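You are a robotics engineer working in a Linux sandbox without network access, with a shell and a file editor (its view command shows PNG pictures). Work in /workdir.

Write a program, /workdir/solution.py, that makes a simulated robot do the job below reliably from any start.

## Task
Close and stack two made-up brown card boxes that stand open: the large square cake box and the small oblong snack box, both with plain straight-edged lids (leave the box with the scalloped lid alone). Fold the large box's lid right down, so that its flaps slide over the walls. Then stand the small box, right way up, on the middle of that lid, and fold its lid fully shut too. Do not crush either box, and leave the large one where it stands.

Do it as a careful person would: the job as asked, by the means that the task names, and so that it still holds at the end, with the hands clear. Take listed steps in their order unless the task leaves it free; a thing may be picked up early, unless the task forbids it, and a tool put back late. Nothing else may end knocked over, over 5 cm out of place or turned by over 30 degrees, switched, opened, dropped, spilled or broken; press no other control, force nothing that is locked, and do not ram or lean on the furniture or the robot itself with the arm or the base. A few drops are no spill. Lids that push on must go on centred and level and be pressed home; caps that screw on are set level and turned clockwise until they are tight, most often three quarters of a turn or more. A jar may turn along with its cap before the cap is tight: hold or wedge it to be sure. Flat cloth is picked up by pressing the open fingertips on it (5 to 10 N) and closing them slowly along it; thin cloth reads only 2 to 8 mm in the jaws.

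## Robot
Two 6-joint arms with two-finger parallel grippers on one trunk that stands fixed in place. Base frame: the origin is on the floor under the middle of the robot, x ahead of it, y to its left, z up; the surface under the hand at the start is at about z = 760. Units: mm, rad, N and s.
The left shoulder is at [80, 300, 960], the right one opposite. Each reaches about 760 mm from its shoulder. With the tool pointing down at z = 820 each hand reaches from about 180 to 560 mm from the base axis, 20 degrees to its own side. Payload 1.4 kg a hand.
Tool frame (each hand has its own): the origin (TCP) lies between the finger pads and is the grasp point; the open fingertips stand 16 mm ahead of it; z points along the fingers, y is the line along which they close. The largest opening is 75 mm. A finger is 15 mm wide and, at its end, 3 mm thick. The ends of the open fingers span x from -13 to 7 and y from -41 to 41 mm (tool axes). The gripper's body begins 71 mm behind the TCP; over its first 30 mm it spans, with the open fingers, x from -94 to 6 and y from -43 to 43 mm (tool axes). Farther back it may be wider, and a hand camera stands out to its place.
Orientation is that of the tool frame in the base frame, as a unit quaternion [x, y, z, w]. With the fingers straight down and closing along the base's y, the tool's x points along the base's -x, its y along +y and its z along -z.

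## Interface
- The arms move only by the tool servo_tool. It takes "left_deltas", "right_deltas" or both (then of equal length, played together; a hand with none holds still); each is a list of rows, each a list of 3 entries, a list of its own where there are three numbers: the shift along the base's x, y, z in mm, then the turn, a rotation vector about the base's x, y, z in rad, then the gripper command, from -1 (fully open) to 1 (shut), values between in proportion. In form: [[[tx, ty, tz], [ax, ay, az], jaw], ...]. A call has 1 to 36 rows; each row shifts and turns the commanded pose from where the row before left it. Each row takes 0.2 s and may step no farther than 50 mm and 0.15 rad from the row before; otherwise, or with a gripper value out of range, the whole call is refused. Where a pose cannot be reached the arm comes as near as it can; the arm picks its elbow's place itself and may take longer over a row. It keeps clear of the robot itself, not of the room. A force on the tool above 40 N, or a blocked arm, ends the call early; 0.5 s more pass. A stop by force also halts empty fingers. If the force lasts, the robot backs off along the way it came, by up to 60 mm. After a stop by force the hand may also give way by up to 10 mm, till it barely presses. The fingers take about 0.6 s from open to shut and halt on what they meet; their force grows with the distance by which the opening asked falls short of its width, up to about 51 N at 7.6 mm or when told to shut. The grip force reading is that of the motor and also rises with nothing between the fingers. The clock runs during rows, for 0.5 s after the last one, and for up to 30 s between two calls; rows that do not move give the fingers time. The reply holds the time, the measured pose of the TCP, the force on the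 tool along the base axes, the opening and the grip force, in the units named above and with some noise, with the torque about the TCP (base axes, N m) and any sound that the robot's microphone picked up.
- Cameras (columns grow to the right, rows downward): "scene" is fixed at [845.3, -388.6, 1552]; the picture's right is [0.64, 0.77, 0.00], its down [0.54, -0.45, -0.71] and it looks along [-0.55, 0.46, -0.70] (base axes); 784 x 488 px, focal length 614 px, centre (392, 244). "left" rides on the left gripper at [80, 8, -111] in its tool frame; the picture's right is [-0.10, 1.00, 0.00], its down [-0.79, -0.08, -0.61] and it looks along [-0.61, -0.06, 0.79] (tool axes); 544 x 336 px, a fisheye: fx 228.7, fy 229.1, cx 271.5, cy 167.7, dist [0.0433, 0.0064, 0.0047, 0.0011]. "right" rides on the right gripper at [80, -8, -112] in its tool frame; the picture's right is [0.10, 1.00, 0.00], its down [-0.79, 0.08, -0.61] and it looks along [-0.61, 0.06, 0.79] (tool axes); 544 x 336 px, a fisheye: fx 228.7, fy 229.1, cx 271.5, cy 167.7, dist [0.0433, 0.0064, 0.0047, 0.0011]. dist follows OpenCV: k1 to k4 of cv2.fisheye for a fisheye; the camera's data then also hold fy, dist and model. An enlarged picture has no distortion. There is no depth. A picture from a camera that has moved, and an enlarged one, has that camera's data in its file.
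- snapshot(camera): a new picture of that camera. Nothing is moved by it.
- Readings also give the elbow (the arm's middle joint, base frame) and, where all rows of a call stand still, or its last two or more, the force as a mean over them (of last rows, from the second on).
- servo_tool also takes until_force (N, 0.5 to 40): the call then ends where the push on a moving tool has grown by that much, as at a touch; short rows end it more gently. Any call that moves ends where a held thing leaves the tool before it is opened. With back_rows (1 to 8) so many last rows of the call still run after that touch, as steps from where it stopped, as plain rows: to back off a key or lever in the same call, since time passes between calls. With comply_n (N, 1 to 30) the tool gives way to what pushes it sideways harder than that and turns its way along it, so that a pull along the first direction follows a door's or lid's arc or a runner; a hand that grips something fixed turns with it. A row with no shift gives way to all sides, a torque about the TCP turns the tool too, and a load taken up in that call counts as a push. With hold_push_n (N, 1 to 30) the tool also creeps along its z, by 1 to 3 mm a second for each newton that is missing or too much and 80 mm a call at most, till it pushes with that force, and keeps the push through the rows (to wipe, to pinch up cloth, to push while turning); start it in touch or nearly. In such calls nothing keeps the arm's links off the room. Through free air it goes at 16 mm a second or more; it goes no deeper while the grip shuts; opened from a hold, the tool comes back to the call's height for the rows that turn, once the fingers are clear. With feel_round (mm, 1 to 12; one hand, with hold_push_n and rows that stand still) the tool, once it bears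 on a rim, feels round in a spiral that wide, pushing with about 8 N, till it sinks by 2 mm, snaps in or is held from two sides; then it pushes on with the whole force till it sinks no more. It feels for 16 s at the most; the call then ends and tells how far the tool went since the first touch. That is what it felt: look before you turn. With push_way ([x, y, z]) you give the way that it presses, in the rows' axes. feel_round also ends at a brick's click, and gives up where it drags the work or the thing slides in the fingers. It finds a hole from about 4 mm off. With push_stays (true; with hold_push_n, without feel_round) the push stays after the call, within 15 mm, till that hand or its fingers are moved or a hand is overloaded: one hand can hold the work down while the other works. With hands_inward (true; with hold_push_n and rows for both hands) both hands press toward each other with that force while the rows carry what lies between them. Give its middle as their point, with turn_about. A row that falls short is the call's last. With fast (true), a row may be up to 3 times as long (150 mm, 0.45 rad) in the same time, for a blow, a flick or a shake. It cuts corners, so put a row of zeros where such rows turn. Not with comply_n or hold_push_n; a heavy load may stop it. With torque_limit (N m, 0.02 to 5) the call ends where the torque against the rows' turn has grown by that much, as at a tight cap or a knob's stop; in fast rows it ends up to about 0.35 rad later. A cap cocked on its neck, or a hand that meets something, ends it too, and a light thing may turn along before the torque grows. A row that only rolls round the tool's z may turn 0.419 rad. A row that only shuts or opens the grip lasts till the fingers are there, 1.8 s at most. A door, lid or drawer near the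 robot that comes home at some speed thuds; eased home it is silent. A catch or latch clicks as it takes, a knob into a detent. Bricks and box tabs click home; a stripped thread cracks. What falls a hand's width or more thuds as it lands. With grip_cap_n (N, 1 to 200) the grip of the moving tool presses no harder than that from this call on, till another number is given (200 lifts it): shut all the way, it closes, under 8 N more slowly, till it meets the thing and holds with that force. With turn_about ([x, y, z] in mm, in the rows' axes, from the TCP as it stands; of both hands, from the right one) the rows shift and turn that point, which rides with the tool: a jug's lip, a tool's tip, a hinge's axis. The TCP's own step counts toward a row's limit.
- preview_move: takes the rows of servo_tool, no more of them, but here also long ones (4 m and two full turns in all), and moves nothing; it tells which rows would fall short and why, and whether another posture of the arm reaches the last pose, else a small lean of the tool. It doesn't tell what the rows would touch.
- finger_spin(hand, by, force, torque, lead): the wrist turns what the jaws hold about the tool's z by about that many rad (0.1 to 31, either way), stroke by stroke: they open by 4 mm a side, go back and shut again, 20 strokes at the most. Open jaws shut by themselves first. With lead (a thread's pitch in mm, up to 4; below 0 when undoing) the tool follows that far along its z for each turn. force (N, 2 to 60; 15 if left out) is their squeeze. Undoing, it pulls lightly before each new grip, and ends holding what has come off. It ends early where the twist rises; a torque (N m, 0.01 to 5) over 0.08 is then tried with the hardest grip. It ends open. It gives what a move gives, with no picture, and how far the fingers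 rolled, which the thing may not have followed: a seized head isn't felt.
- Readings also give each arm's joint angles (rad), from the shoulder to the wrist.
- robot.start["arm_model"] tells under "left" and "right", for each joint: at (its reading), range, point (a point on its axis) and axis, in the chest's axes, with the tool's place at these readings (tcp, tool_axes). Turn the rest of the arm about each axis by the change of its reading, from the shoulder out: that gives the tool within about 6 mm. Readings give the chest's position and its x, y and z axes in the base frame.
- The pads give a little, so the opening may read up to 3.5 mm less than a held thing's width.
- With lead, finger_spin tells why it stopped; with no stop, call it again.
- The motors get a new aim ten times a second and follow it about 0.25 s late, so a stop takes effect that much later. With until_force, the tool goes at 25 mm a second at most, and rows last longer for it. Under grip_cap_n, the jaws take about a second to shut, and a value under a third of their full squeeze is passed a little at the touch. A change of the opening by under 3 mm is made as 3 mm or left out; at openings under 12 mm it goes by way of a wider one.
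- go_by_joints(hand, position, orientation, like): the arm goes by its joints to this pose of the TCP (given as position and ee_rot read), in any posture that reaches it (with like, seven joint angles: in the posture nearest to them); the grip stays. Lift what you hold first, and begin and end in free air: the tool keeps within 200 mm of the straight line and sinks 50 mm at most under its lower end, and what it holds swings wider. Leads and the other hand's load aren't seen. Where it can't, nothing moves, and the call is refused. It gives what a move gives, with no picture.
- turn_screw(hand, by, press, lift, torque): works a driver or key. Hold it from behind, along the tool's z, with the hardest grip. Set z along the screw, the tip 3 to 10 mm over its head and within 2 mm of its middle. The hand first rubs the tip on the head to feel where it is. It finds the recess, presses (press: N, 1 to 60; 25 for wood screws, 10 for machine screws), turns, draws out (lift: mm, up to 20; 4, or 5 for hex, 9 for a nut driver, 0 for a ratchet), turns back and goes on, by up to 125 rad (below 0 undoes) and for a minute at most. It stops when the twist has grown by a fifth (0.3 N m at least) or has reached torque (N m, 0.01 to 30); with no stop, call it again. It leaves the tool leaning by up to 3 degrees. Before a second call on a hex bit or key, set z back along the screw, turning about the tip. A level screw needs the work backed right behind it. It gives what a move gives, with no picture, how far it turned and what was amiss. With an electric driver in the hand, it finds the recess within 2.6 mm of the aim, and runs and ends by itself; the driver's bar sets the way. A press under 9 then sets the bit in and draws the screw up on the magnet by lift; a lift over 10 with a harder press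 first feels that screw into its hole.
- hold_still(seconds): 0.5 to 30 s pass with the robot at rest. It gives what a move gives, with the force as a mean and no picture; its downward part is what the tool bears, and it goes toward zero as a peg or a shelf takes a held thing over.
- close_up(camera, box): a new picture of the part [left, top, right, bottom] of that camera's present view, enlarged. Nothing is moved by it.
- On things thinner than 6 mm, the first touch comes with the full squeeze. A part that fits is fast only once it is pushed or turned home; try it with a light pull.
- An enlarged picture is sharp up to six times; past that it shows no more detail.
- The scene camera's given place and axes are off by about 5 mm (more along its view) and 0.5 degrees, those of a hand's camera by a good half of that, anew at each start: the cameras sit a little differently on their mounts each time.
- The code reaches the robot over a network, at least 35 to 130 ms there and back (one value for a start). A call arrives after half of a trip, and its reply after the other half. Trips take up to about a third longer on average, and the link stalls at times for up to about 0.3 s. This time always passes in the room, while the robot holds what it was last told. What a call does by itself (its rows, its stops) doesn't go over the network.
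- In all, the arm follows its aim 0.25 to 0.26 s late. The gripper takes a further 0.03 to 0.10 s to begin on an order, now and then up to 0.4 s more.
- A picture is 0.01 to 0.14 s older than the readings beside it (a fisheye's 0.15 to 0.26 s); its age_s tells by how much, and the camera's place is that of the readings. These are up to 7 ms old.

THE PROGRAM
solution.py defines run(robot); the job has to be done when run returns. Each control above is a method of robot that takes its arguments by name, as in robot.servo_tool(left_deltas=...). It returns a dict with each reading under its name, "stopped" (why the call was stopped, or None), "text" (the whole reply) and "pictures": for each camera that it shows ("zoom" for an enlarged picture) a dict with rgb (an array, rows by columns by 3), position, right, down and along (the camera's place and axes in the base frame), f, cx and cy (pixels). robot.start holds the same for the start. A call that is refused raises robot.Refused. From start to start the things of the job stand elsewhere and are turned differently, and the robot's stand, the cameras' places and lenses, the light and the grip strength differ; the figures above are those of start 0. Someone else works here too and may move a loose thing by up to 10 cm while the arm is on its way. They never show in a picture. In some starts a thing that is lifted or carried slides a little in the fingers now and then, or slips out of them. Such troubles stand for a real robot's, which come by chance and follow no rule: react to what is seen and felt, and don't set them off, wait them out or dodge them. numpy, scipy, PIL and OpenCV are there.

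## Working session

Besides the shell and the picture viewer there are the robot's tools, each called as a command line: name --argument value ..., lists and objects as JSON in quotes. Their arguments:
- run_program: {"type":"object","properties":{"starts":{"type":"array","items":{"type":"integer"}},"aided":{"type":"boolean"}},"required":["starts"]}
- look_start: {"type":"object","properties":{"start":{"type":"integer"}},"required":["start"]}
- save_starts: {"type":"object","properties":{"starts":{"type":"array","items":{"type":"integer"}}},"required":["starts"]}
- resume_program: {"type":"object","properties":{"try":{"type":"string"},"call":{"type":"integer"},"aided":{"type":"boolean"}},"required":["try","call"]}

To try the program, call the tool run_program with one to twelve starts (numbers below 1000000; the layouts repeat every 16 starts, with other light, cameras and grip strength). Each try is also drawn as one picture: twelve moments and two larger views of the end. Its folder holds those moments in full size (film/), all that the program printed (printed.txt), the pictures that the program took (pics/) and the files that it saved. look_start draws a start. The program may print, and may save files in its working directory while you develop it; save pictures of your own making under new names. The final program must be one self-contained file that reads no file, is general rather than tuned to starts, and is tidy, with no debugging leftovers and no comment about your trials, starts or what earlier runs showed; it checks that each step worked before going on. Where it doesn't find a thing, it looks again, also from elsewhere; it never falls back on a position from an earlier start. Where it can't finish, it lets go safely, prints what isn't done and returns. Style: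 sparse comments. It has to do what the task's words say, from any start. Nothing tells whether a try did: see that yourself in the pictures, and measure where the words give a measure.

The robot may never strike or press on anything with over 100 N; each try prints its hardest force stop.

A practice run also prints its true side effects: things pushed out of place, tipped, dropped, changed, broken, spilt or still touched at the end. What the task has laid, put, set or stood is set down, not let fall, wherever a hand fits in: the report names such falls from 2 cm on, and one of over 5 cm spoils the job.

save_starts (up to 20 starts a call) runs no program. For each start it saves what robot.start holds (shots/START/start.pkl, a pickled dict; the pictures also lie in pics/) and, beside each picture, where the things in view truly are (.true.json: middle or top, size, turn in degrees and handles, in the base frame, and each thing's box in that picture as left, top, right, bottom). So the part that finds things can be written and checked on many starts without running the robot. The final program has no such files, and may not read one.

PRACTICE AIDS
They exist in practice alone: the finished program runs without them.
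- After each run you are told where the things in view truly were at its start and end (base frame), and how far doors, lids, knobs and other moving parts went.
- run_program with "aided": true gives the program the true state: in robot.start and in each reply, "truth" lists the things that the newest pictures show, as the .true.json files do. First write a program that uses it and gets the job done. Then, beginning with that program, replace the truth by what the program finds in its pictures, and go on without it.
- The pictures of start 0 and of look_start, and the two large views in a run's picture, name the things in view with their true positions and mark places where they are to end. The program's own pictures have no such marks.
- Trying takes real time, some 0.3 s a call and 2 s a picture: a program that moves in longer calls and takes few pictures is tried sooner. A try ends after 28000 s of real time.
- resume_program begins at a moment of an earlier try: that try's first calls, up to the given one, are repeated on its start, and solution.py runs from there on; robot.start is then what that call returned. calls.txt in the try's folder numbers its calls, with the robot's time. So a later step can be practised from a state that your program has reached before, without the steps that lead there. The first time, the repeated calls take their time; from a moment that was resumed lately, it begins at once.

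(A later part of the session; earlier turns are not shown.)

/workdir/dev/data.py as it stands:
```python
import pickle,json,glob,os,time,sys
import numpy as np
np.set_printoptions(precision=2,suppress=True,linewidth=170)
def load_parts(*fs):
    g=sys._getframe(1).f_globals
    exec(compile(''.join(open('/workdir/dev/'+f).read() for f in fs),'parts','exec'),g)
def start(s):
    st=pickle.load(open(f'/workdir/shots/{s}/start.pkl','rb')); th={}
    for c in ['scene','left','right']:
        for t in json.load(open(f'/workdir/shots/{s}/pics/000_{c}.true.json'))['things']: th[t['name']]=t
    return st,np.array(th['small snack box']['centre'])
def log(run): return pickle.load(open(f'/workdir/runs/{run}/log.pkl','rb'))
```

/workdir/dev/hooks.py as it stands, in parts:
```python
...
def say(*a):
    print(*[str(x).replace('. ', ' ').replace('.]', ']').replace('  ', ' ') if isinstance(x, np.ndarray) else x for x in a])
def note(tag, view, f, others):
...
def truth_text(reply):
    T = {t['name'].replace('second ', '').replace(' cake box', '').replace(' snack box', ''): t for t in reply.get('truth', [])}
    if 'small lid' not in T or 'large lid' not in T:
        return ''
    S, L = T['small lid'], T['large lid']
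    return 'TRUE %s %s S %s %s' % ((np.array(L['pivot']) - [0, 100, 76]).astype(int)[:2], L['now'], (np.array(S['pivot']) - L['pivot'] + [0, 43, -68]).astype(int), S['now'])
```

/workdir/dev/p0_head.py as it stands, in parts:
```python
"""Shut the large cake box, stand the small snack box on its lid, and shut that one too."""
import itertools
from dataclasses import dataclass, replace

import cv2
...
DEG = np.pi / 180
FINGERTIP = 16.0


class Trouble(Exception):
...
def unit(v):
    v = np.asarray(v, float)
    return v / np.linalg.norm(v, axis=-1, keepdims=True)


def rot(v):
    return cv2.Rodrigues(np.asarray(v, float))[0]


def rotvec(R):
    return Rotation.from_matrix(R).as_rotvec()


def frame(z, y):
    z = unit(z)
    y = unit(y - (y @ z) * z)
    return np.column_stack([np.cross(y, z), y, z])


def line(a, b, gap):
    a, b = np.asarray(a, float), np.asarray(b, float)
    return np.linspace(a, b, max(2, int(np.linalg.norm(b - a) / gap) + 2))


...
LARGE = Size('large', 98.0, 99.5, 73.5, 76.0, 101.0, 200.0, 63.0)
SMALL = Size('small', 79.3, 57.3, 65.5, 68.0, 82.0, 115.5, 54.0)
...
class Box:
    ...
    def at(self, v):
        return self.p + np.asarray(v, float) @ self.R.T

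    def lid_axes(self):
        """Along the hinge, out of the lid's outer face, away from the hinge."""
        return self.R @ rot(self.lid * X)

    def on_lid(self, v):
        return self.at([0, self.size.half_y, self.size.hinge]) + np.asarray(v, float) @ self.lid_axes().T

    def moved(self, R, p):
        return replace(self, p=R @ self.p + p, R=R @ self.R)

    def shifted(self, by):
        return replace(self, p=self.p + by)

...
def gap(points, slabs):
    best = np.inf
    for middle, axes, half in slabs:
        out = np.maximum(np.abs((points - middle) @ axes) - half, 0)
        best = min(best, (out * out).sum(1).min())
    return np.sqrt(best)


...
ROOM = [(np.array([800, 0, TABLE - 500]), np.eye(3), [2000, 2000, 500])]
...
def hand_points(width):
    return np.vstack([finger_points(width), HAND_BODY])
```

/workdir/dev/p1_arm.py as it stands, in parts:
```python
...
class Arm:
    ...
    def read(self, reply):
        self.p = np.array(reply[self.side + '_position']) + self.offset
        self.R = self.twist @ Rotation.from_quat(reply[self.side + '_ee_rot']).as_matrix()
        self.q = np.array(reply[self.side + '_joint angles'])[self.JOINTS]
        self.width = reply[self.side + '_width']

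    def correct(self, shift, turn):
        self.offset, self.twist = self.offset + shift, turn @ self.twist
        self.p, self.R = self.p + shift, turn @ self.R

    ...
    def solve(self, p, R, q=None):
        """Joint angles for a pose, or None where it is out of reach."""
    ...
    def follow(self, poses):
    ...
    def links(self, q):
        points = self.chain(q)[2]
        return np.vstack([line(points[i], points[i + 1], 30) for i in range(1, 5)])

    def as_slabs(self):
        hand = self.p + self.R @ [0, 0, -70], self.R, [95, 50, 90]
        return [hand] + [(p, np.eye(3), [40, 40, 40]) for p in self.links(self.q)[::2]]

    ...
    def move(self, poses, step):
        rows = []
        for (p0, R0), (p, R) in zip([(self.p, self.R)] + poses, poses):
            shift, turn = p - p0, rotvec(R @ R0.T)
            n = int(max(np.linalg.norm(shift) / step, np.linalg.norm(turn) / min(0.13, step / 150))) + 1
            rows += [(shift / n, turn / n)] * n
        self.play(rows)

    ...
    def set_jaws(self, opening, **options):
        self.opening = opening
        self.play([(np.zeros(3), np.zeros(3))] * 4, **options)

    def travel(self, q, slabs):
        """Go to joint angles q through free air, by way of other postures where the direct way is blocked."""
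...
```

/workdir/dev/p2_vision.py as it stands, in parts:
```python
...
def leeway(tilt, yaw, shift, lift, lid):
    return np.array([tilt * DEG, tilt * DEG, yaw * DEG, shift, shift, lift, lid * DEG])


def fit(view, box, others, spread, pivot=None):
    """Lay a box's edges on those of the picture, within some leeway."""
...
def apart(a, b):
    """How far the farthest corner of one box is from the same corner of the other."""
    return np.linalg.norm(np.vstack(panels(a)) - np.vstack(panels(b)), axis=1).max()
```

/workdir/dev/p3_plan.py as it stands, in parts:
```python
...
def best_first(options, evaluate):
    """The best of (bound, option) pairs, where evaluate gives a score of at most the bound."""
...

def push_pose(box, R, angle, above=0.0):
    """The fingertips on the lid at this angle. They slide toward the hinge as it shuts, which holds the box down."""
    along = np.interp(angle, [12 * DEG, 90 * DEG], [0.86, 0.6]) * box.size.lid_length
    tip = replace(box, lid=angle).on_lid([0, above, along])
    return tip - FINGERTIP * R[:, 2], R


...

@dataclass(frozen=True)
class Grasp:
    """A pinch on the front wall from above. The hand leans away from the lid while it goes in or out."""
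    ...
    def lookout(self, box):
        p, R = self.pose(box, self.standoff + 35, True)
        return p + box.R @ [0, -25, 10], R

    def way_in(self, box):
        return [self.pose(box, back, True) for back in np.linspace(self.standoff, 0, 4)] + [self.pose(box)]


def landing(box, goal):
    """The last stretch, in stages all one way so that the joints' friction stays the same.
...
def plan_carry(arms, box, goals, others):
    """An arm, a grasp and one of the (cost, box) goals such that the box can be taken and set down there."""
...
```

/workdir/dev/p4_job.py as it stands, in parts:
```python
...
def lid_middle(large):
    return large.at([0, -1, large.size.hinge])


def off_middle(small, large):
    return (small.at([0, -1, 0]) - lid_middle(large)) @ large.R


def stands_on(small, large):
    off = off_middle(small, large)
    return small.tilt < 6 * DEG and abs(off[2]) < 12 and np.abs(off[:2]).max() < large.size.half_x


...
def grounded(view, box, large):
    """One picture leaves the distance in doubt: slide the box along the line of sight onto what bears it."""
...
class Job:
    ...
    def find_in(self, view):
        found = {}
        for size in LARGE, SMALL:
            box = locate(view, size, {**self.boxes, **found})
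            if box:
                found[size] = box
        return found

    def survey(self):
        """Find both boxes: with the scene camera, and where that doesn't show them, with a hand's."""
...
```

```bash
cd /workdir/dev && cat p4_job.py hooks.py build.sh fake.py
```

```text
# ---------------------------------------------------------------- the job

def lid_middle(large):
    return large.at([0, -1, large.size.hinge])


def off_middle(small, large):
    return (small.at([0, -1, 0]) - lid_middle(large)) @ large.R


def stands_on(small, large):
    off = off_middle(small, large)
    return small.tilt < 6 * DEG and abs(off[2]) < 12 and np.abs(off[:2]).max() < large.size.half_x


def is_shut(box):
    return box.lid > 87.5 * DEG


def locate(view, size, known):
    """A box where it was last seen, or else wherever the picture shows it."""
    others = [box for s, box in known.items() if s != size]
    loose = leeway(4, 8, 16, 12, 8) if view.fisheye else leeway(1.5, 7, 14, 6, 8)
    fits = [fit(view, known[size], others, loose)] if size in known else []
    if not (fits and fits[0].good and fits[0].outline > 0.72):
        floors = [TABLE] + [lid_middle(box)[2] for box in others if box.size == LARGE and is_shut(box)]
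        lids = [5 * DEG, 25 * DEG, 45 * DEG] + ([known[size].lid] if fits else [])
        shapes = [Box(size, z * Z, rot(yaw * DEG * Z), lid) for z in floors for lid in lids for yaw in range(0, 360, 15)]
        fits += [fit(view, box, others, loose) for box in candidates(view, shapes, others, 12)]
        fits = [f for f in fits if f.support > 0.7]
    best = max(fits, key=lambda f: (f.support - 0.3) * f.shown, default=None)
    note('locate', view, best, others)  # DEV
    return best.box if best and best.good and best.shown > 550 else None


def grounded(view, box, large):
    """One picture leaves the distance in doubt: slide the box along the line of sight onto what bears it."""
    low = min(v[2] for v in panels(box)[0]) if box.tilt > 4 * DEG else box.p[2]
    floors = [TABLE + 1] + ([lid_middle(large)[2]] if large else [])
    floor = min(floors, key=lambda z: abs(z - low))
    ray = box.at([0, 0, box.size.rim]) - view.p
    return box.shifted(ray * (floor - low) / min(ray[2], -0.3 * np.linalg.norm(ray)))


class Job:
    def __init__(self, robot):
        self.robot = robot
        self.arms = [Arm(robot, 'right'), Arm(robot, 'left')]
        self.greys = {name: View(picture).grey for name, picture in robot.start['pictures'].items()}
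        self.boxes = {}
        self.holder = None
        self.overview = None

    def view(self, arm=None):
        """A picture from a hand's camera, or from the scene's, enlarged where it is known where to look."""
        camera = arm.side if arm else 'scene'
        readings = self.robot.hold_still(seconds=0.5)
        reply = self.robot.snapshot(camera=camera)
        self.last = reply  # DEV
        view = View(reply['pictures'][camera], self.greys.get(camera))
        self.greys[camera] = view.grey
        for each in self.arms:
            each.read(readings)
        if arm:
            view.p, view.R = arm.p + arm.twist @ (view.p + arm.offset - arm.p), arm.twist @ view.R
        for each in self.arms:
            view.hide_arm(each)
        return view

    def enlarged(self, view, boxes):
        uv = view.project(np.vstack([v for box in boxes for v in panels(box)]))
        whole = np.array(view.shade.shape[::-1])
        half = min(1, max(0.2, 1.15 * ((uv.max(0) - uv.min(0)) / whole).max())) * whole / 2
        middle = np.clip((uv.max(0) + uv.min(0)) / 2, half, whole - half)
        reply = self.robot.close_up(camera='scene', box=[int(v) for v in (*(middle - half), *(middle + half))])
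        zoom = View(reply['pictures']['zoom'], view.grey)
        for arm in self.arms:
            zoom.hide_arm(arm)
        return zoom

    def find_in(self, view):
        found = {}
        for size in LARGE, SMALL:
            box = locate(view, size, {**self.boxes, **found})
            if box:
                found[size] = box
        return found

    def survey(self):
        """Find both boxes: with the scene camera, and where that doesn't show them, with a hand's."""
        view = self.view()
        found = self.find_in(view)
        if len(found) == 2:
            zoom = self.enlarged(view, found.values())
            for size, other in (LARGE, SMALL), (SMALL, LARGE):
                closer = fit(zoom, found[size], [found[other]], leeway(1.5, 2, 4, 5, 3))
                note('zoom', zoom, closer, [found[other]])  # DEV
                if closer.good:
                    found[size] = closer.box
        seen = {}
        for size, box in found.items():
            seen[size] = grounded(view, box, seen.get(LARGE, self.boxes.get(LARGE)) if size == SMALL else None)
        self.boxes.update(seen)
        if len(seen) < 2:
            self.look_from_above(seen)

    def look_from_above(self, seen):
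        for (x, y, heading), arm in itertools.product([(330, 170, 0.42), (280, 50, 0.3)], self.arms):
            R = rot(-arm.out * heading * Z) @ frame(np.array([0.5, 0, -1]), Y)
            arm.travel(arm.solve(np.array([x, arm.out * y, 1090]), R), self.obstacles(arm))
            view = self.view(arm)
            found = self.find_in(view)
            self.park(arm)
            if not found:
                continue
            anchor = next((size for size in found if size in seen), None)
            if anchor:
                turn = seen[anchor].R @ found[anchor].R.T
                shift = seen[anchor].p - turn @ found[anchor].p
            else:
                turn = rot(np.cross(next(iter(found.values())).R[:, 2], Z))
                shift = view.p - turn @ view.p
            for size in found:
                if size not in seen:
                    large = seen.get(LARGE, self.boxes.get(LARGE)) if size == SMALL else None
                    seen[size] = grounded(view, found[size].moved(turn, shift), large)
            self.boxes.update(seen)
            if len(seen) == 2:
                return
        raise Trouble('the %s box was not found' % (SMALL if LARGE in seen else LARGE).name)

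    def check_undisturbed(self):
        view = self.view()
        for size, box in self.find_in(view).items():
            box = grounded(view, box, self.boxes[LARGE] if size == SMALL else None)
            if apart(box, self.boxes[size]) > 18:
                self.boxes[size] = box
                raise Trouble('the %s box has moved' % size.name)

    def others(self, size):
        return [box for s, box in self.boxes.items() if s != size]

    def sight(self, arm, size, spread):
        """Correct the hand's pose by where its camera sees a box."""
        box, view = self.boxes[size], self.view(arm)
        seen = fit(view, box, self.others(size), spread, arm.p)
        note('sight', view, seen, self.others(size))  # DEV
        turn = box.R @ seen.box.R.T
        shift = box.p - arm.p - turn @ (seen.box.p - arm.p)
        if not seen.good or np.abs(np.r_[rotvec(turn), shift] / spread[:6]).max() > 3.5:
            return False
        arm.correct(shift, turn)
        say('  bias', arm.offset.round(), (rotvec(arm.twist) / DEG).round(1))  # DEV
        return True

    def obstacles(self, arm):
        slabs = [slab for box in self.boxes.values() for slab in box.slabs()]
        return slabs + [slab for other in self.arms if other is not arm for slab in other.as_slabs()]

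    def park(self, arm):
        R = rot(arm.out * 0.5 * Z) @ frame(np.array([0.35, 0, -1]), Y)
        place = np.array([290, arm.out * 430, 990])
        if np.linalg.norm(arm.p - place) > 40:
            arm.travel(arm.solve(place, R), self.obstacles(arm))
        arm.correct(-arm.offset, arm.twist.T)

    def clear_view(self):
        for arm in self.arms:
            arm.opening = 2
            arm.shift(np.array([-40, 70 * arm.out, 0]), 20)
        for arm in self.arms:
            self.park(arm)

    def fold(self, size):
        box = self.boxes[size]
        plan = plan_fold(self.arms, box, self.others(size)[0].slabs())
        if not plan:
            raise Trouble('the %s lid is out of reach' % size.name)
        arm, R, q = plan
        say('fold', size.name, arm.side, R[:, 2].round(2))  # DEV
        arm.opening = 2
        arm.travel(q, self.obstacles(arm))
        self.check_undisturbed()
        if not self.sight(arm, size, leeway(3.5, 3.5, 14, 12, 1)):
            say('no sight')  # DEV
        start = push_pose(box, R, min(box.lid, 80 * DEG), 14)
        arm.move([start], 12)
        arm.move([push_pose(box, R, a) for a in line([min(box.lid, 80 * DEG)], [80 * DEG], 3 * DEG)[:, 0]], 8)
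        stalls = 0
        for _ in range(16):
            height = arm.p[2]
            arm.shift(-4 * Z, 1.1)
            stalls = stalls + 1 if height - arm.p[2] < 1.6 else 0
            if stalls == 2:
                break
        say('  tip over lid %.0f' % (arm.p[2] + 16 * R[2, 2] - box.p[2] - box.size.hinge), _)  # DEV
        arm.shift(15 * Z, 5)
        arm.shift(55 * Z, 15)
        self.boxes[size] = replace(box, lid=90 * DEG)
        self.park(arm)

    def goals(self):
        small, large = self.boxes[SMALL], self.boxes[LARGE]
        goals = []
        for yaw in range(-180, 180, 15):
            R = large.R @ rot(yaw * DEG * Z)
            turn = np.linalg.norm(rotvec(R @ small.R.T)) / DEG
            if turn < 100:
                cost = 0.2 * abs((yaw + 45) % 90 - 45) + 0.05 * turn + 0.03 * abs(yaw)
                goals.append((cost, replace(small, p=lid_middle(large) + R @ Y, R=R)))
        return goals

    def stack(self):
        plan = plan_carry(self.arms, self.boxes[SMALL], self.goals(), self.boxes[LARGE].slabs())
        if not plan:
            raise Trouble('the small box is out of reach')
        arm, grasp, goal = plan
        say('stack', arm.side, grasp.along, grasp.depth, round(grasp.pitch / DEG), round(grasp.lean / DEG), 'yaw %.0f' % (goal.yaw / DEG))  # DEV
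        self.take(arm, grasp)
        self.carry(arm, goal)
        self.release(arm, grasp)
        self.park(arm)

    def take(self, arm, grasp):
        small = self.boxes[SMALL]
        way = grasp.way_in(small)
        arm.opening = grasp.opening
        arm.travel(arm.solve(*grasp.lookout(small)), self.obstacles(arm))
        self.check_undisturbed()
        if not self.sight(arm, SMALL, leeway(3.5, 3.5, 14, 12, 2)):
            raise Trouble('the hand does not see the small box where it was')
        arm.move(way[:1], 12)
        if not self.sight(arm, SMALL, leeway(1.5, 1.5, 4, 4, 2)):
            raise Trouble('the small box has moved')
        for pose in way[1:-1]:
            arm.move([pose], 10)
        arm.opening = 22
        arm.move(way[-1:], 8)
        self.watch(arm)
        say('  grip at', ((arm.p - self.boxes[SMALL].p) @ self.boxes[SMALL].R).round())  # DEV
        arm.set_jaws(0, grip_cap_n=20)

    def watch(self, arm):
        """See how the small box sits at the hand."""
        view = self.view(arm)
        seen = fit(view, self.boxes[SMALL], [self.boxes[LARGE]], leeway(4, 3, 6, 6, 2), arm.p)
        note('watch', view, seen, [self.boxes[LARGE]])  # DEV
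        if not seen.good:
            raise Trouble('the small box is not in the hand')
        self.boxes[SMALL] = seen.box

    def bring(self, arm, places, step):
        """Move the hand so that the box in it goes through these places."""
        small, p, R = self.boxes[SMALL], arm.p, arm.R
        arm.move([(b.at((p - small.p) @ small.R), b.R @ small.R.T @ R) for b in places], step)
        self.ride_along(arm, p, R)

    def ride_along(self, arm, p, R):
        turn = arm.R @ R.T
        self.boxes[SMALL] = self.boxes[SMALL].moved(turn, arm.p - turn @ p)

    def carry(self, arm, goal):
        small = self.boxes[SMALL]
        self.bring(arm, [small.shifted(20 * Z)], 6)
        self.watch(arm)
        way = landing(small, goal)
        self.bring(arm, [replace(small, p=np.r_[small.p[:2], way[0].p[2]]), way[0]], 14)
        for place in way[1:3]:
            self.watch(arm)
            p, R = arm.p, arm.R
            if not self.sight(arm, LARGE, leeway(2.5, 2, 7, 4, 0.3)):
                say('no sight')  # DEV
            self.ride_along(arm, p, R)
            say('  at', off_middle(self.boxes[SMALL], self.boxes[LARGE]).round(), truth_text(self.last))  # DEV
            self.bring(arm, [place], 8)
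        self.bring(arm, way[3:], 3)
        if self.boxes[SMALL].p[2] > goal.p[2] + 4:
            self.bring(arm, way[3:], 3)
        say('  at', off_middle(self.boxes[SMALL], self.boxes[LARGE]).round(), 'tilt %.1f' % (self.boxes[SMALL].tilt / DEG))  # DEV
        self.boxes[SMALL] = replace(goal, p=np.r_[self.boxes[SMALL].p[:2], goal.p[2]])

    def release(self, arm, grasp):
        small = self.boxes[SMALL]
        arm.set_jaws(16)
        arm.opening = 26
        way = grasp.way_in(small)
        arm.move([(arm.p + 6 * Z, way[-2][1])], 8)
        arm.move(way[-3::-1] + [grasp.lookout(small)], 10)

    def next_step(self):
        small, large = self.boxes[SMALL], self.boxes[LARGE]
        off = np.linalg.norm(off_middle(small, large)[:2])
        say('state L', large.p.round(), '%.0f %.1f' % (large.yaw / DEG, large.lid / DEG), 'S', off_middle(small, large).round(), '%.0f %.1f t%.0f' % (small.yaw / DEG, small.lid / DEG, small.tilt / DEG), truth_text(self.last))  # DEV
        if not is_shut(large):
            return 'the large box is not shut', lambda: self.fold(LARGE)
        if not stands_on(small, large) or off > 10 and small.lid < 40 * DEG:
            return 'the small box is not on the middle of the large one', self.stack
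        if not is_shut(small):
            return 'the small box is not shut', lambda: self.fold(SMALL)
        return None, None

    def back_off(self):
        for arm in self.arms:
            self.park(arm)


def run(robot):
    job = Job(robot)
    job.clear_view()
    for _ in range(8):
        try:
            job.survey()
            undone, step = job.next_step()
            if not undone:
                return
            step()
        except Trouble as trouble:
            print('Trouble:', trouble)
            job.back_off()

import os as _os
_N = [0]
def say(*a):
    print(*[str(x).replace('. ', ' ').replace('.]', ']').replace('  ', ' ') if isinstance(x, np.ndarray) else x for x in a])
def note(tag, view, f, others):
    _N[0] += 1
    if f is None:
        return say('  %s: nothing' % tag)
    if f.support < 0.72 or not f.good and tag != 'locate':
        say('  #%d %s %s good=%s %.2f o%.2f sh%d' % (_N[0], tag, f.box.size.name, f.good, f.support, f.outline, f.shown))
    with open('fits.pkl', 'ab') as out:
        import pickle
        pack = lambda b: (b.size.name, b.p, b.R, b.lid)
        pic = {k: v for k, v in view.picture.items() if k != 'rgb'}
        pickle.dump(dict(n=_N[0], tag=tag, pic=pic, jpg=cv2.imencode('.png', view.picture['rgb'])[1], p=view.p, R=view.R, grey=view.grey, valid=np.packbits(view.valid > 0),
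                         box=pack(f.box), others=[pack(b) for b in others], q=(f.support, f.outline, f.shown)), out)
def truth_text(reply):
    T = {t['name'].replace('second ', '').replace(' cake box', '').replace(' snack box', ''): t for t in reply.get('truth', [])}
    if 'small lid' not in T or 'large lid' not in T:
        return ''
    S, L = T['small lid'], T['large lid']
    return 'TRUE %s %s S %s %s' % ((np.array(L['pivot']) - [0, 100, 76]).astype(int)[:2], L['now'], (np.array(S['pivot']) - L['pivot'] + [0, 43, -68]).astype(int), S['now'])
#!/bin/bash
cd /workdir/dev
if [ "$1" = final ]; then cat p0_head.py p1_arm.py p2_vision.py p3_plan.py p4_job.py | grep -v '# DEV$' > ../solution.py
else cat p0_head.py p1_arm.py p2_vision.py p3_plan.py p4_job.py hooks.py $1 > ../solution.py; fi
python3 -c "import ast;ast.parse(open('/workdir/solution.py').read())"
# crude offline stand-in: kinematic arms, lids that follow the fingertip, pinch that attaches. For logic checks only.
import sys,os; sys.path.insert(0,'/workdir'); sys.path.insert(0,'/workdir/dev')
from data import *
os.makedirs('/tmp/fk',exist_ok=True); os.chdir('/tmp/fk')
exec(compile(open('/workdir/solution.py').read(),'/workdir/solution.py','exec'))
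class Fake:
    class Refused(Exception): pass
    def __init__(s,n,seed=0,events=None,blind=False):
        st,c=start(n); s.rng=np.random.default_rng(seed); s.start=st; s.events=events; s.calls=0; s.blind=blind
        s.L=Box(LARGE,c+[20,-240,1],np.eye(3),34.4*DEG); s.S=Box(SMALL,c*1.0,np.eye(3),14*DEG)
        s.arm={h:Arm(s,h) for h in ('left','right')}; s.cmd={h:(a.p,a.R) for h,a in s.arm.items()}
        s.bias={h:(s.rng.normal(size=3)*7,rot(s.rng.normal(size=3)*2*DEG)) for h in s.arm}
        s.mount={}
        for h,a in s.arm.items():
            c=st['pictures'][h]; s.mount[h]=(a.R.T@(c['position']-a.p),a.R.T@np.column_stack([c['right'],c['down'],c['along']]))
        s.cams=dict(st['pictures']); s.held=None; s.hits={}; s.t=0
        s.start=dict(st,pictures={k:s.picture(k) for k in s.cams})
    def true(s,h):
        a=s.arm[h]; return a.p+s.bias[h][0],s.bias[h][1]@a.R
    def render(s,c,p,R,shape):
        v,u=np.indices(shape); x=(u-c['cx'])/c['f']; y=(v-c['cy'])/c.get('fy',c['f'])
        if c.get('model')=='fisheye':
            r=np.hypot(x,y)+1e-9; T=np.linspace(0,1.6,200); t=np.interp(r,T*np.polyval([*c['dist'][::-1],1],T*T),T)
            d=np.stack([x/r*np.sin(t),y/r*np.sin(t),np.cos(t)],-1)
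        else: d=unit(np.stack([x,y,1+0*x],-1))
        d=(d.reshape(-1,3)@R.T); im=np.full((len(d),3),170.0); best=np.full(len(d),np.inf)
        for b in (s.L,s.S):
            ctr=b.at([0,0,90])-p; idx=np.where(np.linalg.norm(np.cross(d,ctr),axis=1)<260)[0]
            for i,poly in enumerate(panels(b)):
                t=first_hit(p,p+d[idx],[poly],0); m=t<best[idx]; j=idx[m]; best[j]=t[m]
                n=unit(np.cross(poly[1]-poly[0],poly[2]-poly[1])); n*=np.sign(n@(p-poly[0]))
                inner=n@(poly.mean(0)-(b.at([0,0,35]) if i<5 else b.on_lid([0,-25,b.size.lid_length/2])))<0
                im[j]=np.array([200,160,120])*(0.72+0.25*n@unit([0.3,0.8,0.6]))*(0.5 if inner else 1)*(0.87 if i<5 else 1)*(0.9 if b is s.L else 1.1)
        im=cv2.GaussianBlur(im.reshape(*shape,3),(0,0),0.6)+s.rng.normal(size=(*shape,3))*1.5
        return np.clip(im,0,255).astype(np.uint8)
    def picture(s,cam,box=None):
        c=dict(s.cams[cam]); shape=c['rgb'].shape[:2]
        if cam=='scene':
            p,R=c['position']+[5,-6,3],np.column_stack([c['right'],c['down'],c['along']])
            if s.blind: p=p+[0,0,-5000]
            if box:
                k=shape[1]/(box[2]-box[0]); c.update(f=c['f']*k,cx=(c['cx']-box[0])*k,cy=(c['cy']-box[1])*k)
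        else:
            a=s.arm[cam]; m,M=s.mount[cam]; RR=a.R@M
            c.update(position=a.p+a.R@m,right=RR[:,0],down=RR[:,1],along=RR[:,2])
            tp,tR=s.true(cam); p,R=tp+tR@m,tR@M
        c['rgb']=s.render(c,p,R,shape); return c
    def reply(s):
        r=dict(t=s.t,stopped=None); s.calls+=1
        for h,a in s.arm.items():
            r.update({h+'_position':a.p,h+'_ee_rot':Rotation.from_matrix(a.R).as_quat(),h+'_joint angles':np.insert(a.q,2,0),h+'_width':a.width,h+'_contact_force':[0,0,0]})
        return r
    def snapshot(s,camera): return dict(pictures={camera:s.picture(camera)})
    def close_up(s,camera,box): return dict(pictures={'zoom':s.picture(camera,box)})
    def hold_still(s,seconds): return s.reply()
    def drop(s):
        s.held=None; off=(s.S.p-s.L.p)@s.L.R; z=s.L.p[2]+76 if np.abs(off[:2]).max()<100 else 760
        s.fall=s.S.p[2]-z; s.S=replace(s.S,p=np.r_[s.S.p[:2],z],R=rot(s.S.yaw*Z))
    def servo_tool(s,grip_cap_n=None,**k):
        (key,rows),=k.items(); h=key.split('_')[0]; a=s.arm[h]
        assert 1<=len(rows)<=36
        for sh,tu,jaw in rows:
            assert np.linalg.norm(sh)<=50 and np.linalg.norm(tu)<=0.15,(sh,tu)
            s.t+=0.2; p,R=s.cmd[h]; p,R=p+sh,rot(tu)@R; s.cmd[h]=p,R
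            old=s.true(h); q=a.solve(p,R,a.q)
            if q is None: s.hits['reach']=s.hits.get('reach',0)+1; continue
            a.p,a.R,a.q=p,R,q; w0,a.width=a.width,37.5*(1-jaw)
            tp,tR=s.true(h); tip=tp+16*tR[:,2]; tip0=old[0]+16*old[1][:,2]
            for n in 'LS':
                b=getattr(s,n); loc=lambda t:(t-b.on_lid([0,0,0]))@b.R
                v,v0=loc(tip),loc(tip0); ang,ang0=np.arctan2(-v[1],v[2]),np.arctan2(-v0[1],v0[2])
                if not s.held and abs(v[0])<b.size.lid_half_x and np.hypot(*v[1:])<b.size.lid_length and -1<ang0<=b.lid+0.02 and ang>b.lid:
                    setattr(s,n,replace(b,lid=min(ang,90*DEG)))
                    if ang>90*DEG: a.p=a.p-v[2]*Z
                elif n=='S' and a is not None and not s.held and is_shut(b) and hasattr(s,'push'): s.push(h,tp,tR,a.width)
            tp,tR=s.true(h)
            if a.width<1 and w0>=1 and not s.held:
                v=(tp-s.S.p)@s.S.R
                if abs(v[1]+57.3)<w0/2 and v[2]<65 and abs(v[0])<70: s.held=(h,tR.T@(s.S.p-tp),tR.T@s.S.R)
            if s.held and s.held[0]==h:
                s.S=replace(s.S,p=tp+tR@s.held[1],R=tR@s.held[2])
                if a.width>5: s.drop()
            pts=hand_points(a.width); pts=tp+pts[pts[:,2]<-25]@tR.T
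            for n,sl in (('L',s.L.slabs()),('S',s.S.slabs()[2:]),('T',ROOM)):
                g=gap(pts,sl)
                if g<3: s.hits[n]=s.hits.get(n,0)+1
            if s.events: s.events(s,h)
        return s.reply()
    def report(s): return 'END L %.1f S %.1f off %s yaw %.0f t %.0f calls %d hits %s'%(s.L.lid/DEG,s.S.lid/DEG,((s.S.p-s.L.p)@s.L.R).round(),s.S.yaw/DEG,s.t,s.calls,s.hits)
if __name__=='__main__':
    for n in sys.argv[1:]:
        f=Fake(int(n.rstrip('b')),blind=n.endswith('b')); t=time.time(); run(f); print(f.report(),'%.0fs'%(time.time()-t))
```

```bash
cd /workdir; ls runs | tail -8; ls runs/$(ls runs | tail -1); cat runs/$(ls runs | tail -1)/printed.txt; cat dev/x_trace.py; cat dev/sf.py
```

```text
012_start6
013_start13
013_start24
013_start6
014_start13
015_start13
015_start17
015_start4
calls.txt
film
film.png
fits.pkl
pics
printed.txt
solution.py
state L [ 570 -102 761] -0 33.9 S [-17 237 -75] -0 13.4 t0 TRUE [ 569 -100] 34.4 S [-19 240 -78] 14.0
fold large left [ 0.66 -0.38 -0.64]
  bias [ 4 -0 -2] [0.6 0.2 1.4]
  tip over lid 8 9
state L [ 569 -105 761] -0 91.0 S [-18 240 -78] -0 13.4 t0 TRUE [ 570 -104] 89.7 S [-20 244 -79] 14.0
stack right 0 20 55 14 yaw -0
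  bias [ -7 -10 -3] [-1.6 -0.4 -0.8]
  bias [-8 -8 -4] [-2 -0.4 -0.5]
  grip at [ 7 -61 47]
  bias [-10 -4 -1] [-0.2 1.6 -1.2]
  at [-67 34 39] TRUE [ 570 -104] 89.7 S [-62  34  32] 14.3
  bias [-22 -4 -3] [-0.6 0.1 -0.4]
  at [-44 12 20] TRUE [ 570 -104] 89.7 S [-34  13  15] 14.4
  at [3 2 2] tilt 0.7
state L [ 569 -105 761] -1 91.0 S [18 1 -0] 0 14.4 t1 TRUE [ 570 -104] 89.7 S [15  2  0] 14.5
stack right 0 28 45 14 yaw -1
  bias [-10 -6 -1] [-1.6 0.5 -0.9]
  bias [-9 -7 -2] [-2  0.5 -0.9]
  grip at [ 5 -56 39]
  bias [-12 -7 -5] [-0.7 -0.3 -0.8]
  at [-64  1 27] TRUE [ 570 -104] 89.7 S [-63   1  26] 15.7
  bias [-11 -4 -5] [-1.3 -0.6 -0.9]
  at [-29  9 27] TRUE [ 570 -104] 89.7 S [-32   9  27] 15.7
  at [ 2 -1 2] tilt 1.1
state L [ 572 -104 761] -0 89.7 S [ 1 -2 0] -0 14.5 t1 TRUE [ 570 -104] 89.8 S [ 1 -3  0] 15.0
fold small left [ 0.38 -0.66 -0.64]
  #42 sight small good=True 0.68 o0.71 sh836
  bias [-1 -8 -4] [3 1 0.8]
!! 178.0 thud None
  tip over lid 4 9
state L [ 571 -105 761] -0 89.0 S [ 2 -10  0] -1 89.7 t2 TRUE [ 571 -104] 89.8 S [  2 -10  -1] 90.1

_play = Arm.play
_k = [0]
def _traced(self, rows, **o):
    _play(self, rows, **o)
    if self.p[2] < 945 and self.opening != 2:
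        r = self.robot.close_up(camera='scene', box=ZB) if ZB else self.robot.snapshot(camera='scene')
        T = {t['name'].replace('second ', '').replace(' cake box', '').replace(' snack box', ''): t for t in r.get('truth', [])}
        _k[0] += 1
        f = lambda n: '%s ax%s %s' % ([int(v) for v in T[n]['pivot']], T[n]['axis'][1:], T[n]['now']) if n in T else ''
        say(_k[0], len(rows), 'cmd', sum(r[0] for r in rows).round(), 'p', self.p.round(), 'ty', self.R[:, 1].round(2), 'w', self.width, 'S', f('small lid'), 'L', f('large lid'))
Arm.play = _traced
ZB = [170, 200, 426, 360]
def run(robot):
    job = Job(robot)
    job.boxes = {LARGE: Box(LARGE, np.array([513., -219, 761]), np.eye(3), 90 * DEG), SMALL: Box(SMALL, np.array([503., -212, 837]), np.eye(3), 15 * DEG)}
    job.survey()
    job.next_step()[1]()
# show fits: python3 sf.py RUN n1 n2 ... (or tag names)
from vis import *
def fits(run):
    out=[]
    with open(f'/workdir/runs/{run}/fits.pkl' if run!='fk' else '/tmp/fk/fits.pkl','rb') as f:
        while True:
            try: out.append(pickle.load(f))
            except EOFError: return out
def unpack(r):
    pic=dict(r['pic'],rgb=cv2.imdecode(r['jpg'],1)); v=View(pic,r['grey']); v.p,v.R=r['p'],r['R']
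    v.valid=np.unpackbits(r['valid'])[:v.valid.size].reshape(v.valid.shape).astype(np.float32)
    mk=lambda b:Box(LARGE if b[0]=='large' else SMALL,*b[1:])
    return v,mk(r['box']),[mk(b) for b in r['others']]
if __name__=='__main__':
    ims=[]
    for r in fits(sys.argv[1]):
        if str(r['n']) in sys.argv[2:] or r['tag'] in sys.argv[2:]:
            v,b,o=unpack(r); im=draw(v,[b]+o); cv2.putText(im,'%d %s %s'%(r['n'],r['tag'],np.round(r['q'],2)),(5,30),0,1,(0,0,255),2); ims.append(im)
    mont(ims[:12],3,600,372)
```

View /workdir/start0/pics/000_scene.png

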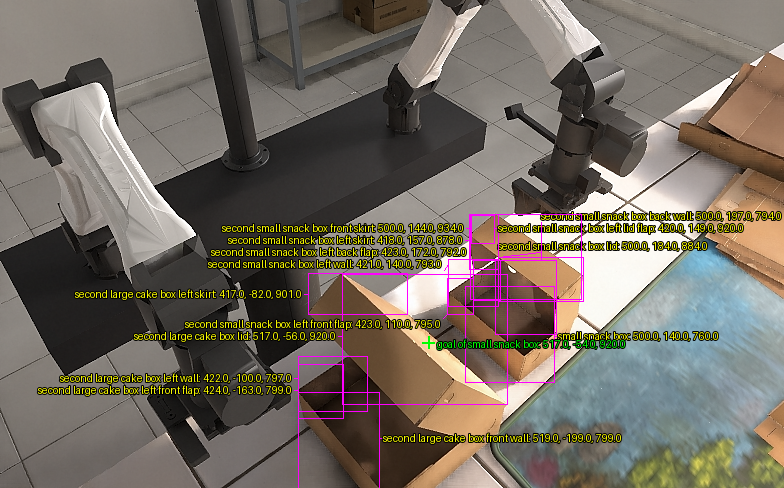

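```bash
cd /workdir/dev && mkdir -p bak && cp p*.py bak/ && python3 - <<'EOF'
import re
p=open('p3_plan.py').read()
a=p.index('def push_pose'); b=p.index('@dataclass(frozen=True)\nclass Grasp')
p=p[:a]+'''def tip_pose(tip, R):
    return tip - FINGERTIP * R[:, 2], R


def plan_push(arms, way, tips, slabs):
    """An arm, a tool attitude and first joint angles with which only the shut fingertips touch anything.

    They push this way and pass through the tips, each with its own slabs; the last tip has only to be in reach.
    """
    shape = hand_points(SHUT)
    shape = shape[shape[:, 2] < -25][::2]
    options = []
    for dip, heading, roll in itertools.product((30, 40, 50, 60, 70), range(-180, 180, 15), (-60, -30, 0, 30, 60)):
        z = rot(heading * DEG * Z) @ rot(dip * DEG * Y) @ X
        if z @ way < 0.2 or z[0] < -0.3:
            continue
        R = frame(z, np.cross(Z, z)) @ rot(roll * DEG * Z)
        poses = [tip_pose(tip, R) for tip in tips]
        clear = min(gap(p + shape @ R.T, s + ROOM) for (p, _), s in zip(poses[:-1], slabs))
        if clear > 6:
            options += [(min(clear, 22) + 15 * min(z @ way, -z[2]) - abs(roll) / 30, (arm, R, poses)) for arm in arms]

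    def evaluate(bound, option):
        arm, R, poses = option
        qs = arm.follow(poses)
        spare = qs and min(map(arm.spare, qs))
        if not qs or spare < 0.05 or min(gap(arm.links(q), s + ROOM) for q, s in zip(qs, slabs)) < 70:
            return None
        return bound - 60 * max(0, 0.25 - spare), (arm, R, qs[0])

    return best_first(options, evaluate)


def lid_point(box, angle, above=0.0):
    """Where to push the lid at this angle. The point slides toward the hinge, which holds the box down."""
    along = np.interp(angle, [12 * DEG, 90 * DEG], [0.86, 0.6]) * box.size.lid_length
    return replace(box, lid=angle).on_lid([0, above, along])


def plan_fold(arms, box, others):
    stages = [(box.lid, 55)] + [(a, 0) for a in np.linspace(box.lid, 90 * DEG, 4)] + [(90 * DEG, -20)]
    slabs = [replace(box, lid=a).slabs()[5:] + others for a, _ in stages]
    return plan_push(arms, -box.lid_axes()[:, 1], [lid_point(box, *stage) for stage in stages], slabs)


def side_point(box, way):
    """Where to push a shut box to slide it this way, along one of its axes."""
    size = box.size
    return box.at([0, 0, size.hinge - 22]) - way * (np.abs(way @ box.R) @ [size.lid_half_x, size.half_y + 1, 0])


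def plan_nudge(arms, box, by, others):
    way = unit(by)
    touch = side_point(box, way)
    slabs = [b.slabs() + others for b in (box, box, box.shifted(by), box.shifted(by))]
    return plan_push(arms, way, [touch - 45 * way + 45 * Z, touch, touch + by, touch + by + 10 * way], slabs)


'''+p[b:]
open('p3_plan.py','w').write(p)
h=open('p0_head.py').read()
h=h.replace("FINGERTIP = 16.0\n","FINGERTIP = 16.0\nSHUT = 2.0\n").replace("import itertools\n","import itertools\nfrom collections import Counter\n")
open('p0_head.py','w').write(h)
EOF
cat > /tmp/p4_tail.py <<'EOF'
    def check_undisturbed(self):
        view = self.view()
        for size, box in self.find_in(view).items():
            box = grounded(view, box, self.boxes[LARGE] if size == SMALL else None)
            if apart(box, self.boxes[size]) > 18 and self.tries['moved'] < 4:
                self.tries['moved'] += 1
                self.boxes[size] = box
                raise Trouble('the %s box has moved' % size.name)

    def other(self, size):
        return self.boxes[SMALL if size == LARGE else LARGE]

    def sight(self, arm, size, spread):
        """Correct the hand's pose by where its camera sees a box."""
        box, view = self.boxes[size], self.view(arm)
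        seen = fit(view, box, [self.other(size)], spread, arm.p)
        note('sight', view, seen, [self.other(size)])  # DEV
        turn = box.R @ seen.box.R.T
        shift = box.p - arm.p - turn @ (seen.box.p - arm.p)
        if not seen.good or np.abs(np.r_[rotvec(turn), shift] / spread[:6]).max() > 3.5:
            return False
        arm.correct(shift, turn)
        say('  bias', arm.offset.round(), (rotvec(arm.twist) / DEG).round(1))  # DEV
        return True

    def approach(self, arm, q, size):
        """Go near a box and take aim; tells whether the hand's camera has seen it."""
        arm.travel(q, self.obstacles(arm))
        self.check_undisturbed()
        p, R = arm.p, arm.R
        for aside in None, 30 * Z - 30 * R[:, 2], 70 * Z - 40 * X:
            if aside is not None:
                if arm.solve(p + aside, R, arm.q) is None:
                    continue
                arm.move([(p + aside, R)], 15)
            if self.sight(arm, size, leeway(3.5, 3.5, 14, 12, 1.5)):
                if aside is not None:
                    arm.move([(p, R)], 15)
                return True
        arm.move([(p, R)], 15)
        return False

    def obstacles(self, arm):
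        slabs = [slab for box in self.boxes.values() for slab in box.slabs()]
        return slabs + [slab for other in self.arms if other is not arm for slab in other.as_slabs()]

    def park(self, arm):
        R = rot(arm.out * 0.5 * Z) @ frame(np.array([0.35, 0, -1]), Y)
        place = np.array([290, arm.out * 430, 990])
        if np.linalg.norm(arm.p - place) > 40:
            arm.travel(arm.solve(place, R), self.obstacles(arm))
        arm.correct(-arm.offset, arm.twist.T)

    def spread_arms(self):
        for arm in self.arms:
            arm.opening = SHUT
            arm.shift(np.array([-40, 70 * arm.out, 0]), 20)

    def clear_hands(self):
        for arm in self.arms:
            try:
                self.park(arm)
            except Trouble:
                arm.shift(50 * Z - 30 * arm.R[:, 2], 10)
                self.park(arm)

    def fold(self, size):
        box = self.boxes[size]
        plan = plan_fold(self.arms, box, self.other(size).slabs())
        if not plan:
            raise Trouble('the %s lid is out of reach' % size.name)
        arm, R, q = plan
        say('fold', size.name, arm.side, R[:, 2].round(2))  # DEV
        arm.opening = SHUT
        if not self.approach(arm, q, size) and self.tries['unseen'] < 1:
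            self.tries['unseen'] += 1
            raise Trouble('the hand does not see the %s box where it was' % size.name)
        angles = line([min(box.lid, 80 * DEG)], [80 * DEG], 3 * DEG)[:, 0]
        arm.move([tip_pose(lid_point(box, angles[0], 14), R)], 12)
        arm.move([tip_pose(lid_point(box, a), R) for a in angles], 8)
        self.boxes[size] = replace(box, lid=90 * DEG)
        stalls = 0
        for _ in range(16):
            height = arm.p[2]
            arm.shift(-4 * Z, 1.1)
            stalls = stalls + 1 if height - arm.p[2] < 1.6 else 0
            if stalls == 2:
                break
        say('  tip over lid %.0f' % (arm.p[2] + 16 * R[2, 2] - box.p[2] - box.size.hinge), _)  # DEV
        self.tries[size] += 1
        arm.shift(15 * Z, 5)
        arm.shift(55 * Z, 15)

    def nudge(self):
        small, large = self.boxes[SMALL], self.boxes[LARGE]
        miss = -off_middle(small, large) @ large.R.T @ small.R
        axis = np.abs(miss[:2]).argmax()
        by = miss[axis] * small.R[:, axis]
        plan = plan_nudge(self.arms, small, by, large.slabs())
        if not plan:
            raise Trouble('the small box is out of reach')
        arm, R, q = plan
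        say('nudge', arm.side, R[:, 2].round(2), by.round())  # DEV
        arm.opening = SHUT
        if not self.approach(arm, q, SMALL):
            raise Trouble('the hand does not see the small box where it was')
        way, touch = unit(by), side_point(small, unit(by))
        arm.move([tip_pose(touch - 30 * way, R)], 10)
        arm.move([tip_pose(touch - 15 * way, R)], 5)
        arm.move([tip_pose(touch + by - 5 * way, R)], 3)
        arm.shift(-25 * way, 5)
        arm.shift(60 * Z, 15)

    def goals(self):
        """The middle of the lid, a little toward the small box's hinge: folding its lid draws it forward."""
        small, large = self.boxes[SMALL], self.boxes[LARGE]
        goals = []
        for yaw in range(-180, 180, 15):
            R = large.R @ rot(yaw * DEG * Z)
            turn = np.linalg.norm(rotvec(R @ small.R.T)) / DEG
            if turn < 100:
                cost = 0.2 * abs((yaw + 45) % 90 - 45) + 0.05 * turn + 0.03 * abs(yaw)
                goals.append((cost, replace(small, p=lid_middle(large) + 4 * R[:, 1], R=R)))
        return goals

    def stack(self):
        small = self.boxes[SMALL]
        plan = plan_carry(self.arms, small, self.goals(), self.boxes[LARGE].slabs())
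        if not plan:
            raise Trouble('the small box is out of reach')
        arm, grasp, goal = plan
        say('stack', arm.side, grasp.along, grasp.depth, round(grasp.pitch / DEG), round(grasp.lean / DEG), 'yaw %.0f' % (goal.yaw / DEG))  # DEV
        arm.opening = grasp.opening
        if not self.approach(arm, arm.solve(*grasp.lookout(small)), SMALL):
            raise Trouble('the hand does not see the small box where it was')
        try:
            self.take(arm, grasp)
            self.carry(arm, goal)
        except Trouble:
            self.put_back(arm, small)
            raise
        finally:
            self.release(arm, grasp)

    def take(self, arm, grasp):
        way = grasp.way_in(self.boxes[SMALL])
        arm.move(way[:1], 12)
        if not self.sight(arm, SMALL, leeway(1.5, 1.5, 4, 4, 2)):
            raise Trouble('the small box has moved')
        for pose in way[1:-1]:
            arm.move([pose], 10)
        arm.opening = 22
        arm.move(way[-1:], 8)
        if self.watch(arm) and not straddles(arm, self.boxes[SMALL]):
            raise Trouble('the fingers have missed the wall of the small box')
        say('  grip at', ((arm.p - self.boxes[SMALL].p) @ self.boxes[SMALL].R).round())  # DEV
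        arm.set_jaws(0, grip_cap_n=20)

    def watch(self, arm):
        """See how the small box sits at the hand; tells whether the camera has found it there."""
        view = self.view(arm)
        box, others = self.boxes[SMALL], [self.boxes[LARGE]]
        seen = fit(view, box, others, leeway(4, 3, 6, 6, 2), arm.p)
        if seen.support < 0.68:
            wide = fit(view, box, others, leeway(10, 6, 14, 16, 3), arm.p)
            seen = wide if wide.support > seen.support + 0.08 else seen
        note('watch', view, seen, others)  # DEV
        if seen.good:
            self.boxes[SMALL] = seen.box
        return seen.good

    def check_hold(self, arm):
        if self.watch(arm) and not straddles(arm, self.boxes[SMALL]):
            raise Trouble('the small box has slipped out of the fingers')

    def bring(self, arm, places, step):
        """Move the hand so that the box in it goes through these places."""
        small, p, R = self.boxes[SMALL], arm.p, arm.R
        try:
            arm.move([(b.at((p - small.p) @ small.R), b.R @ small.R.T @ R) for b in places], step)
        finally:
            self.ride_along(arm, p, R)

    def ride_along(self, arm, p, R):
        turn = arm.R @ R.T
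        self.boxes[SMALL] = self.boxes[SMALL].moved(turn, arm.p - turn @ p)

    def carry(self, arm, goal):
        small = self.boxes[SMALL]
        self.bring(arm, [small.shifted(20 * Z)], 6)
        self.check_hold(arm)
        way = landing(small, goal)
        self.bring(arm, [at_height(small, way[0].p[2]), way[0]], 14)
        sighted = False
        for place in way[1:3]:
            self.check_hold(arm)
            p, R = arm.p, arm.R
            sighted = sighted or self.sight(arm, LARGE, leeway(2.5, 2, 7, 4, 0.3))
            self.ride_along(arm, p, R)
            say('  at', off_middle(self.boxes[SMALL], self.boxes[LARGE]).round(), truth_text(self.last))  # DEV
            self.bring(arm, [place], 8)
        self.bring(arm, way[3:], 3)
        if self.boxes[SMALL].p[2] > goal.p[2] + 4:
            self.bring(arm, way[3:], 3)
        say('  at', off_middle(self.boxes[SMALL], self.boxes[LARGE]).round(), 'tilt %.1f' % (self.boxes[SMALL].tilt / DEG))  # DEV
        self.boxes[SMALL] = replace(goal, p=np.r_[self.boxes[SMALL].p[:2], goal.p[2]])

    def put_back(self, arm, origin):
        """After a mishap, set a box that is still held down on the lid below it, or else where it stood."""
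        if arm.opening == 0 and self.watch(arm) and straddles(arm, self.boxes[SMALL]):
            small, large = self.boxes[SMALL], self.boxes[LARGE]
            over_lid = np.abs(off_middle(small, large)[:2]).max() < 65
            place = replace(at_height(small, lid_middle(large)[2]), R=rot(small.yaw * Z)) if over_lid else origin
            self.bring(arm, [at_height(place, max(small.p[2], place.p[2])), place], 5)

    def release(self, arm, grasp):
        small = self.boxes[SMALL]
        way = grasp.way_in(small)
        arm.set_jaws(max(arm.opening, 16))
        arm.opening = max(arm.opening, 26)
        if np.linalg.norm(arm.p - way[-1][0]) < 35:
            arm.move([(arm.p + 6 * Z, way[-2][1])], 8)
            arm.move(way[-3::-1] + [grasp.lookout(small)], 10)
        else:
            arm.shift(-70 * arm.R[:, 2], 10)

    def is_shut(self, size):
        """By the picture, whose last few degrees are in doubt: there, being pressed home twice will do."""
        return self.boxes[size].lid > (84 if self.tries[size] >= 2 else 87.5) * DEG

    def to_do(self):
        """What is not done yet, in order, each with the step that does it."""
        small, large = self.boxes[SMALL], self.boxes[LARGE]
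        stacked = stands_on(small, large)
        askew = np.linalg.norm(off_middle(small, large)[:2]) > 12
        say('state L', large.p.round(), '%.0f %.1f' % (large.yaw / DEG, large.lid / DEG), 'S', off_middle(small, large).round(), '%.0f %.1f t%.0f' % (small.yaw / DEG, small.lid / DEG, small.tilt / DEG), truth_text(self.last))  # DEV
        unplaced = 'the small box does not stand on the middle of the large one'
        steps = [('the large box is not shut', lambda: self.fold(LARGE), not (stacked or self.is_shut(LARGE))),
                 (unplaced, self.stack, not stacked or askew and small.lid < 40 * DEG and self.tries[unplaced] < 3),
                 ('the small box is not shut', lambda: self.fold(SMALL), not self.is_shut(SMALL)),
                 ('the small box is off the middle', self.nudge, stacked and askew)]
        return [(text, step) for text, step, due in steps if due]


def run(robot):
    job = Job(robot)
    job.spread_arms()
    undone, mishaps = [('the boxes were not found', None)], 0
    while mishaps < 8:
        try:
            job.clear_hands()
            job.survey()
            undone = job.to_do()
            if not undone:
                return
            text, step = undone[0]
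            job.tries[text] += 1
            if job.tries[text] > 5:
                break
            step()
        except (Trouble, robot.Refused) as trouble:
            print('Trouble: %s.' % trouble)
            mishaps += 1
    try:
        job.clear_hands()
    except (Trouble, robot.Refused) as trouble:
        print('The hands are not clear: %s.' % trouble)
    print('Not done: %s.' % '; '.join(text for text, _ in undone))
EOF
python3 - <<'EOF'
p=open('/workdir/dev/p4_job.py').read()
a=p.index('    def check_undisturbed')
p=p[:a]+open('/tmp/p4_tail.py').read()
p=p.replace('''def is_shut(box):
    return box.lid > 87.5 * DEG
''','''def at_height(box, z):
    return replace(box, p=np.r_[box.p[:2], z])


def straddles(arm, box):
    """Whether the box's front wall lies between the fingers."""
    x, y, z = (arm.p - box.p) @ box.R
    return abs(x) < box.size.half_x and abs(y + box.size.half_y) < 14 and z < box.size.rim + 5
''').replace("box.size == LARGE and is_shut(box)]","box.size == LARGE and box.lid > 80 * DEG]")
p=p.replace("""        self.holder = None
        self.overview = None
""","""        self.tries = Counter()
""")
open('/workdir/dev/p4_job.py','w').write(p)
f=open('/workdir/dev/fake.py').read()
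f=f.replace("is_shut(b)","b.lid>80*DEG")
open('/workdir/dev/fake.py','w').write(f)
EOF
./build.sh && timeout 500 python3 fake.py 0
```

```text
state L [517 -95 761] -0 34.2 S [-20 238 -77] -0 14.2 t0 
fold large left [ 0.2 -0.74 -0.64]
  bias [-2 2 5] [ 0.5 -1  0.7]
  tip over lid 0 7
state L [517 -95 761] -0 89.5 S [-20 238 -78] -0 14.0 t0 
stack right 0 28 45 14 yaw -0
  bias [ 6 10 -4] [-2.5 -1.4 -0.3]
  bias [ 6 10 -4] [-2.5 -1.5 -0.3]
  grip at [ 1 -58 38]
  bias [ 6 10 -4] [-2.2 -1.3 0.1]
  at [-62 28 29] 
  at [-30 15 18] 
  at [-0 3 -3] tilt 0.5
state L [517 -95 761] -0 90.0 S [-0 4 -0] -0 13.9 t0 
fold small left [ 0.38 -0.66 -0.64]
  bias [-2 3 4] [ 0.3 -1  0.6]
  tip over lid -0 4
state L [517 -95 761] 0 89.6 S [-1 4 -0] -0 90.3 t1 
END L 90.0 S 90.0 off [-0.  3. 76.] yaw -0 t 77 calls 61 hits {'S': 50} 13s
```

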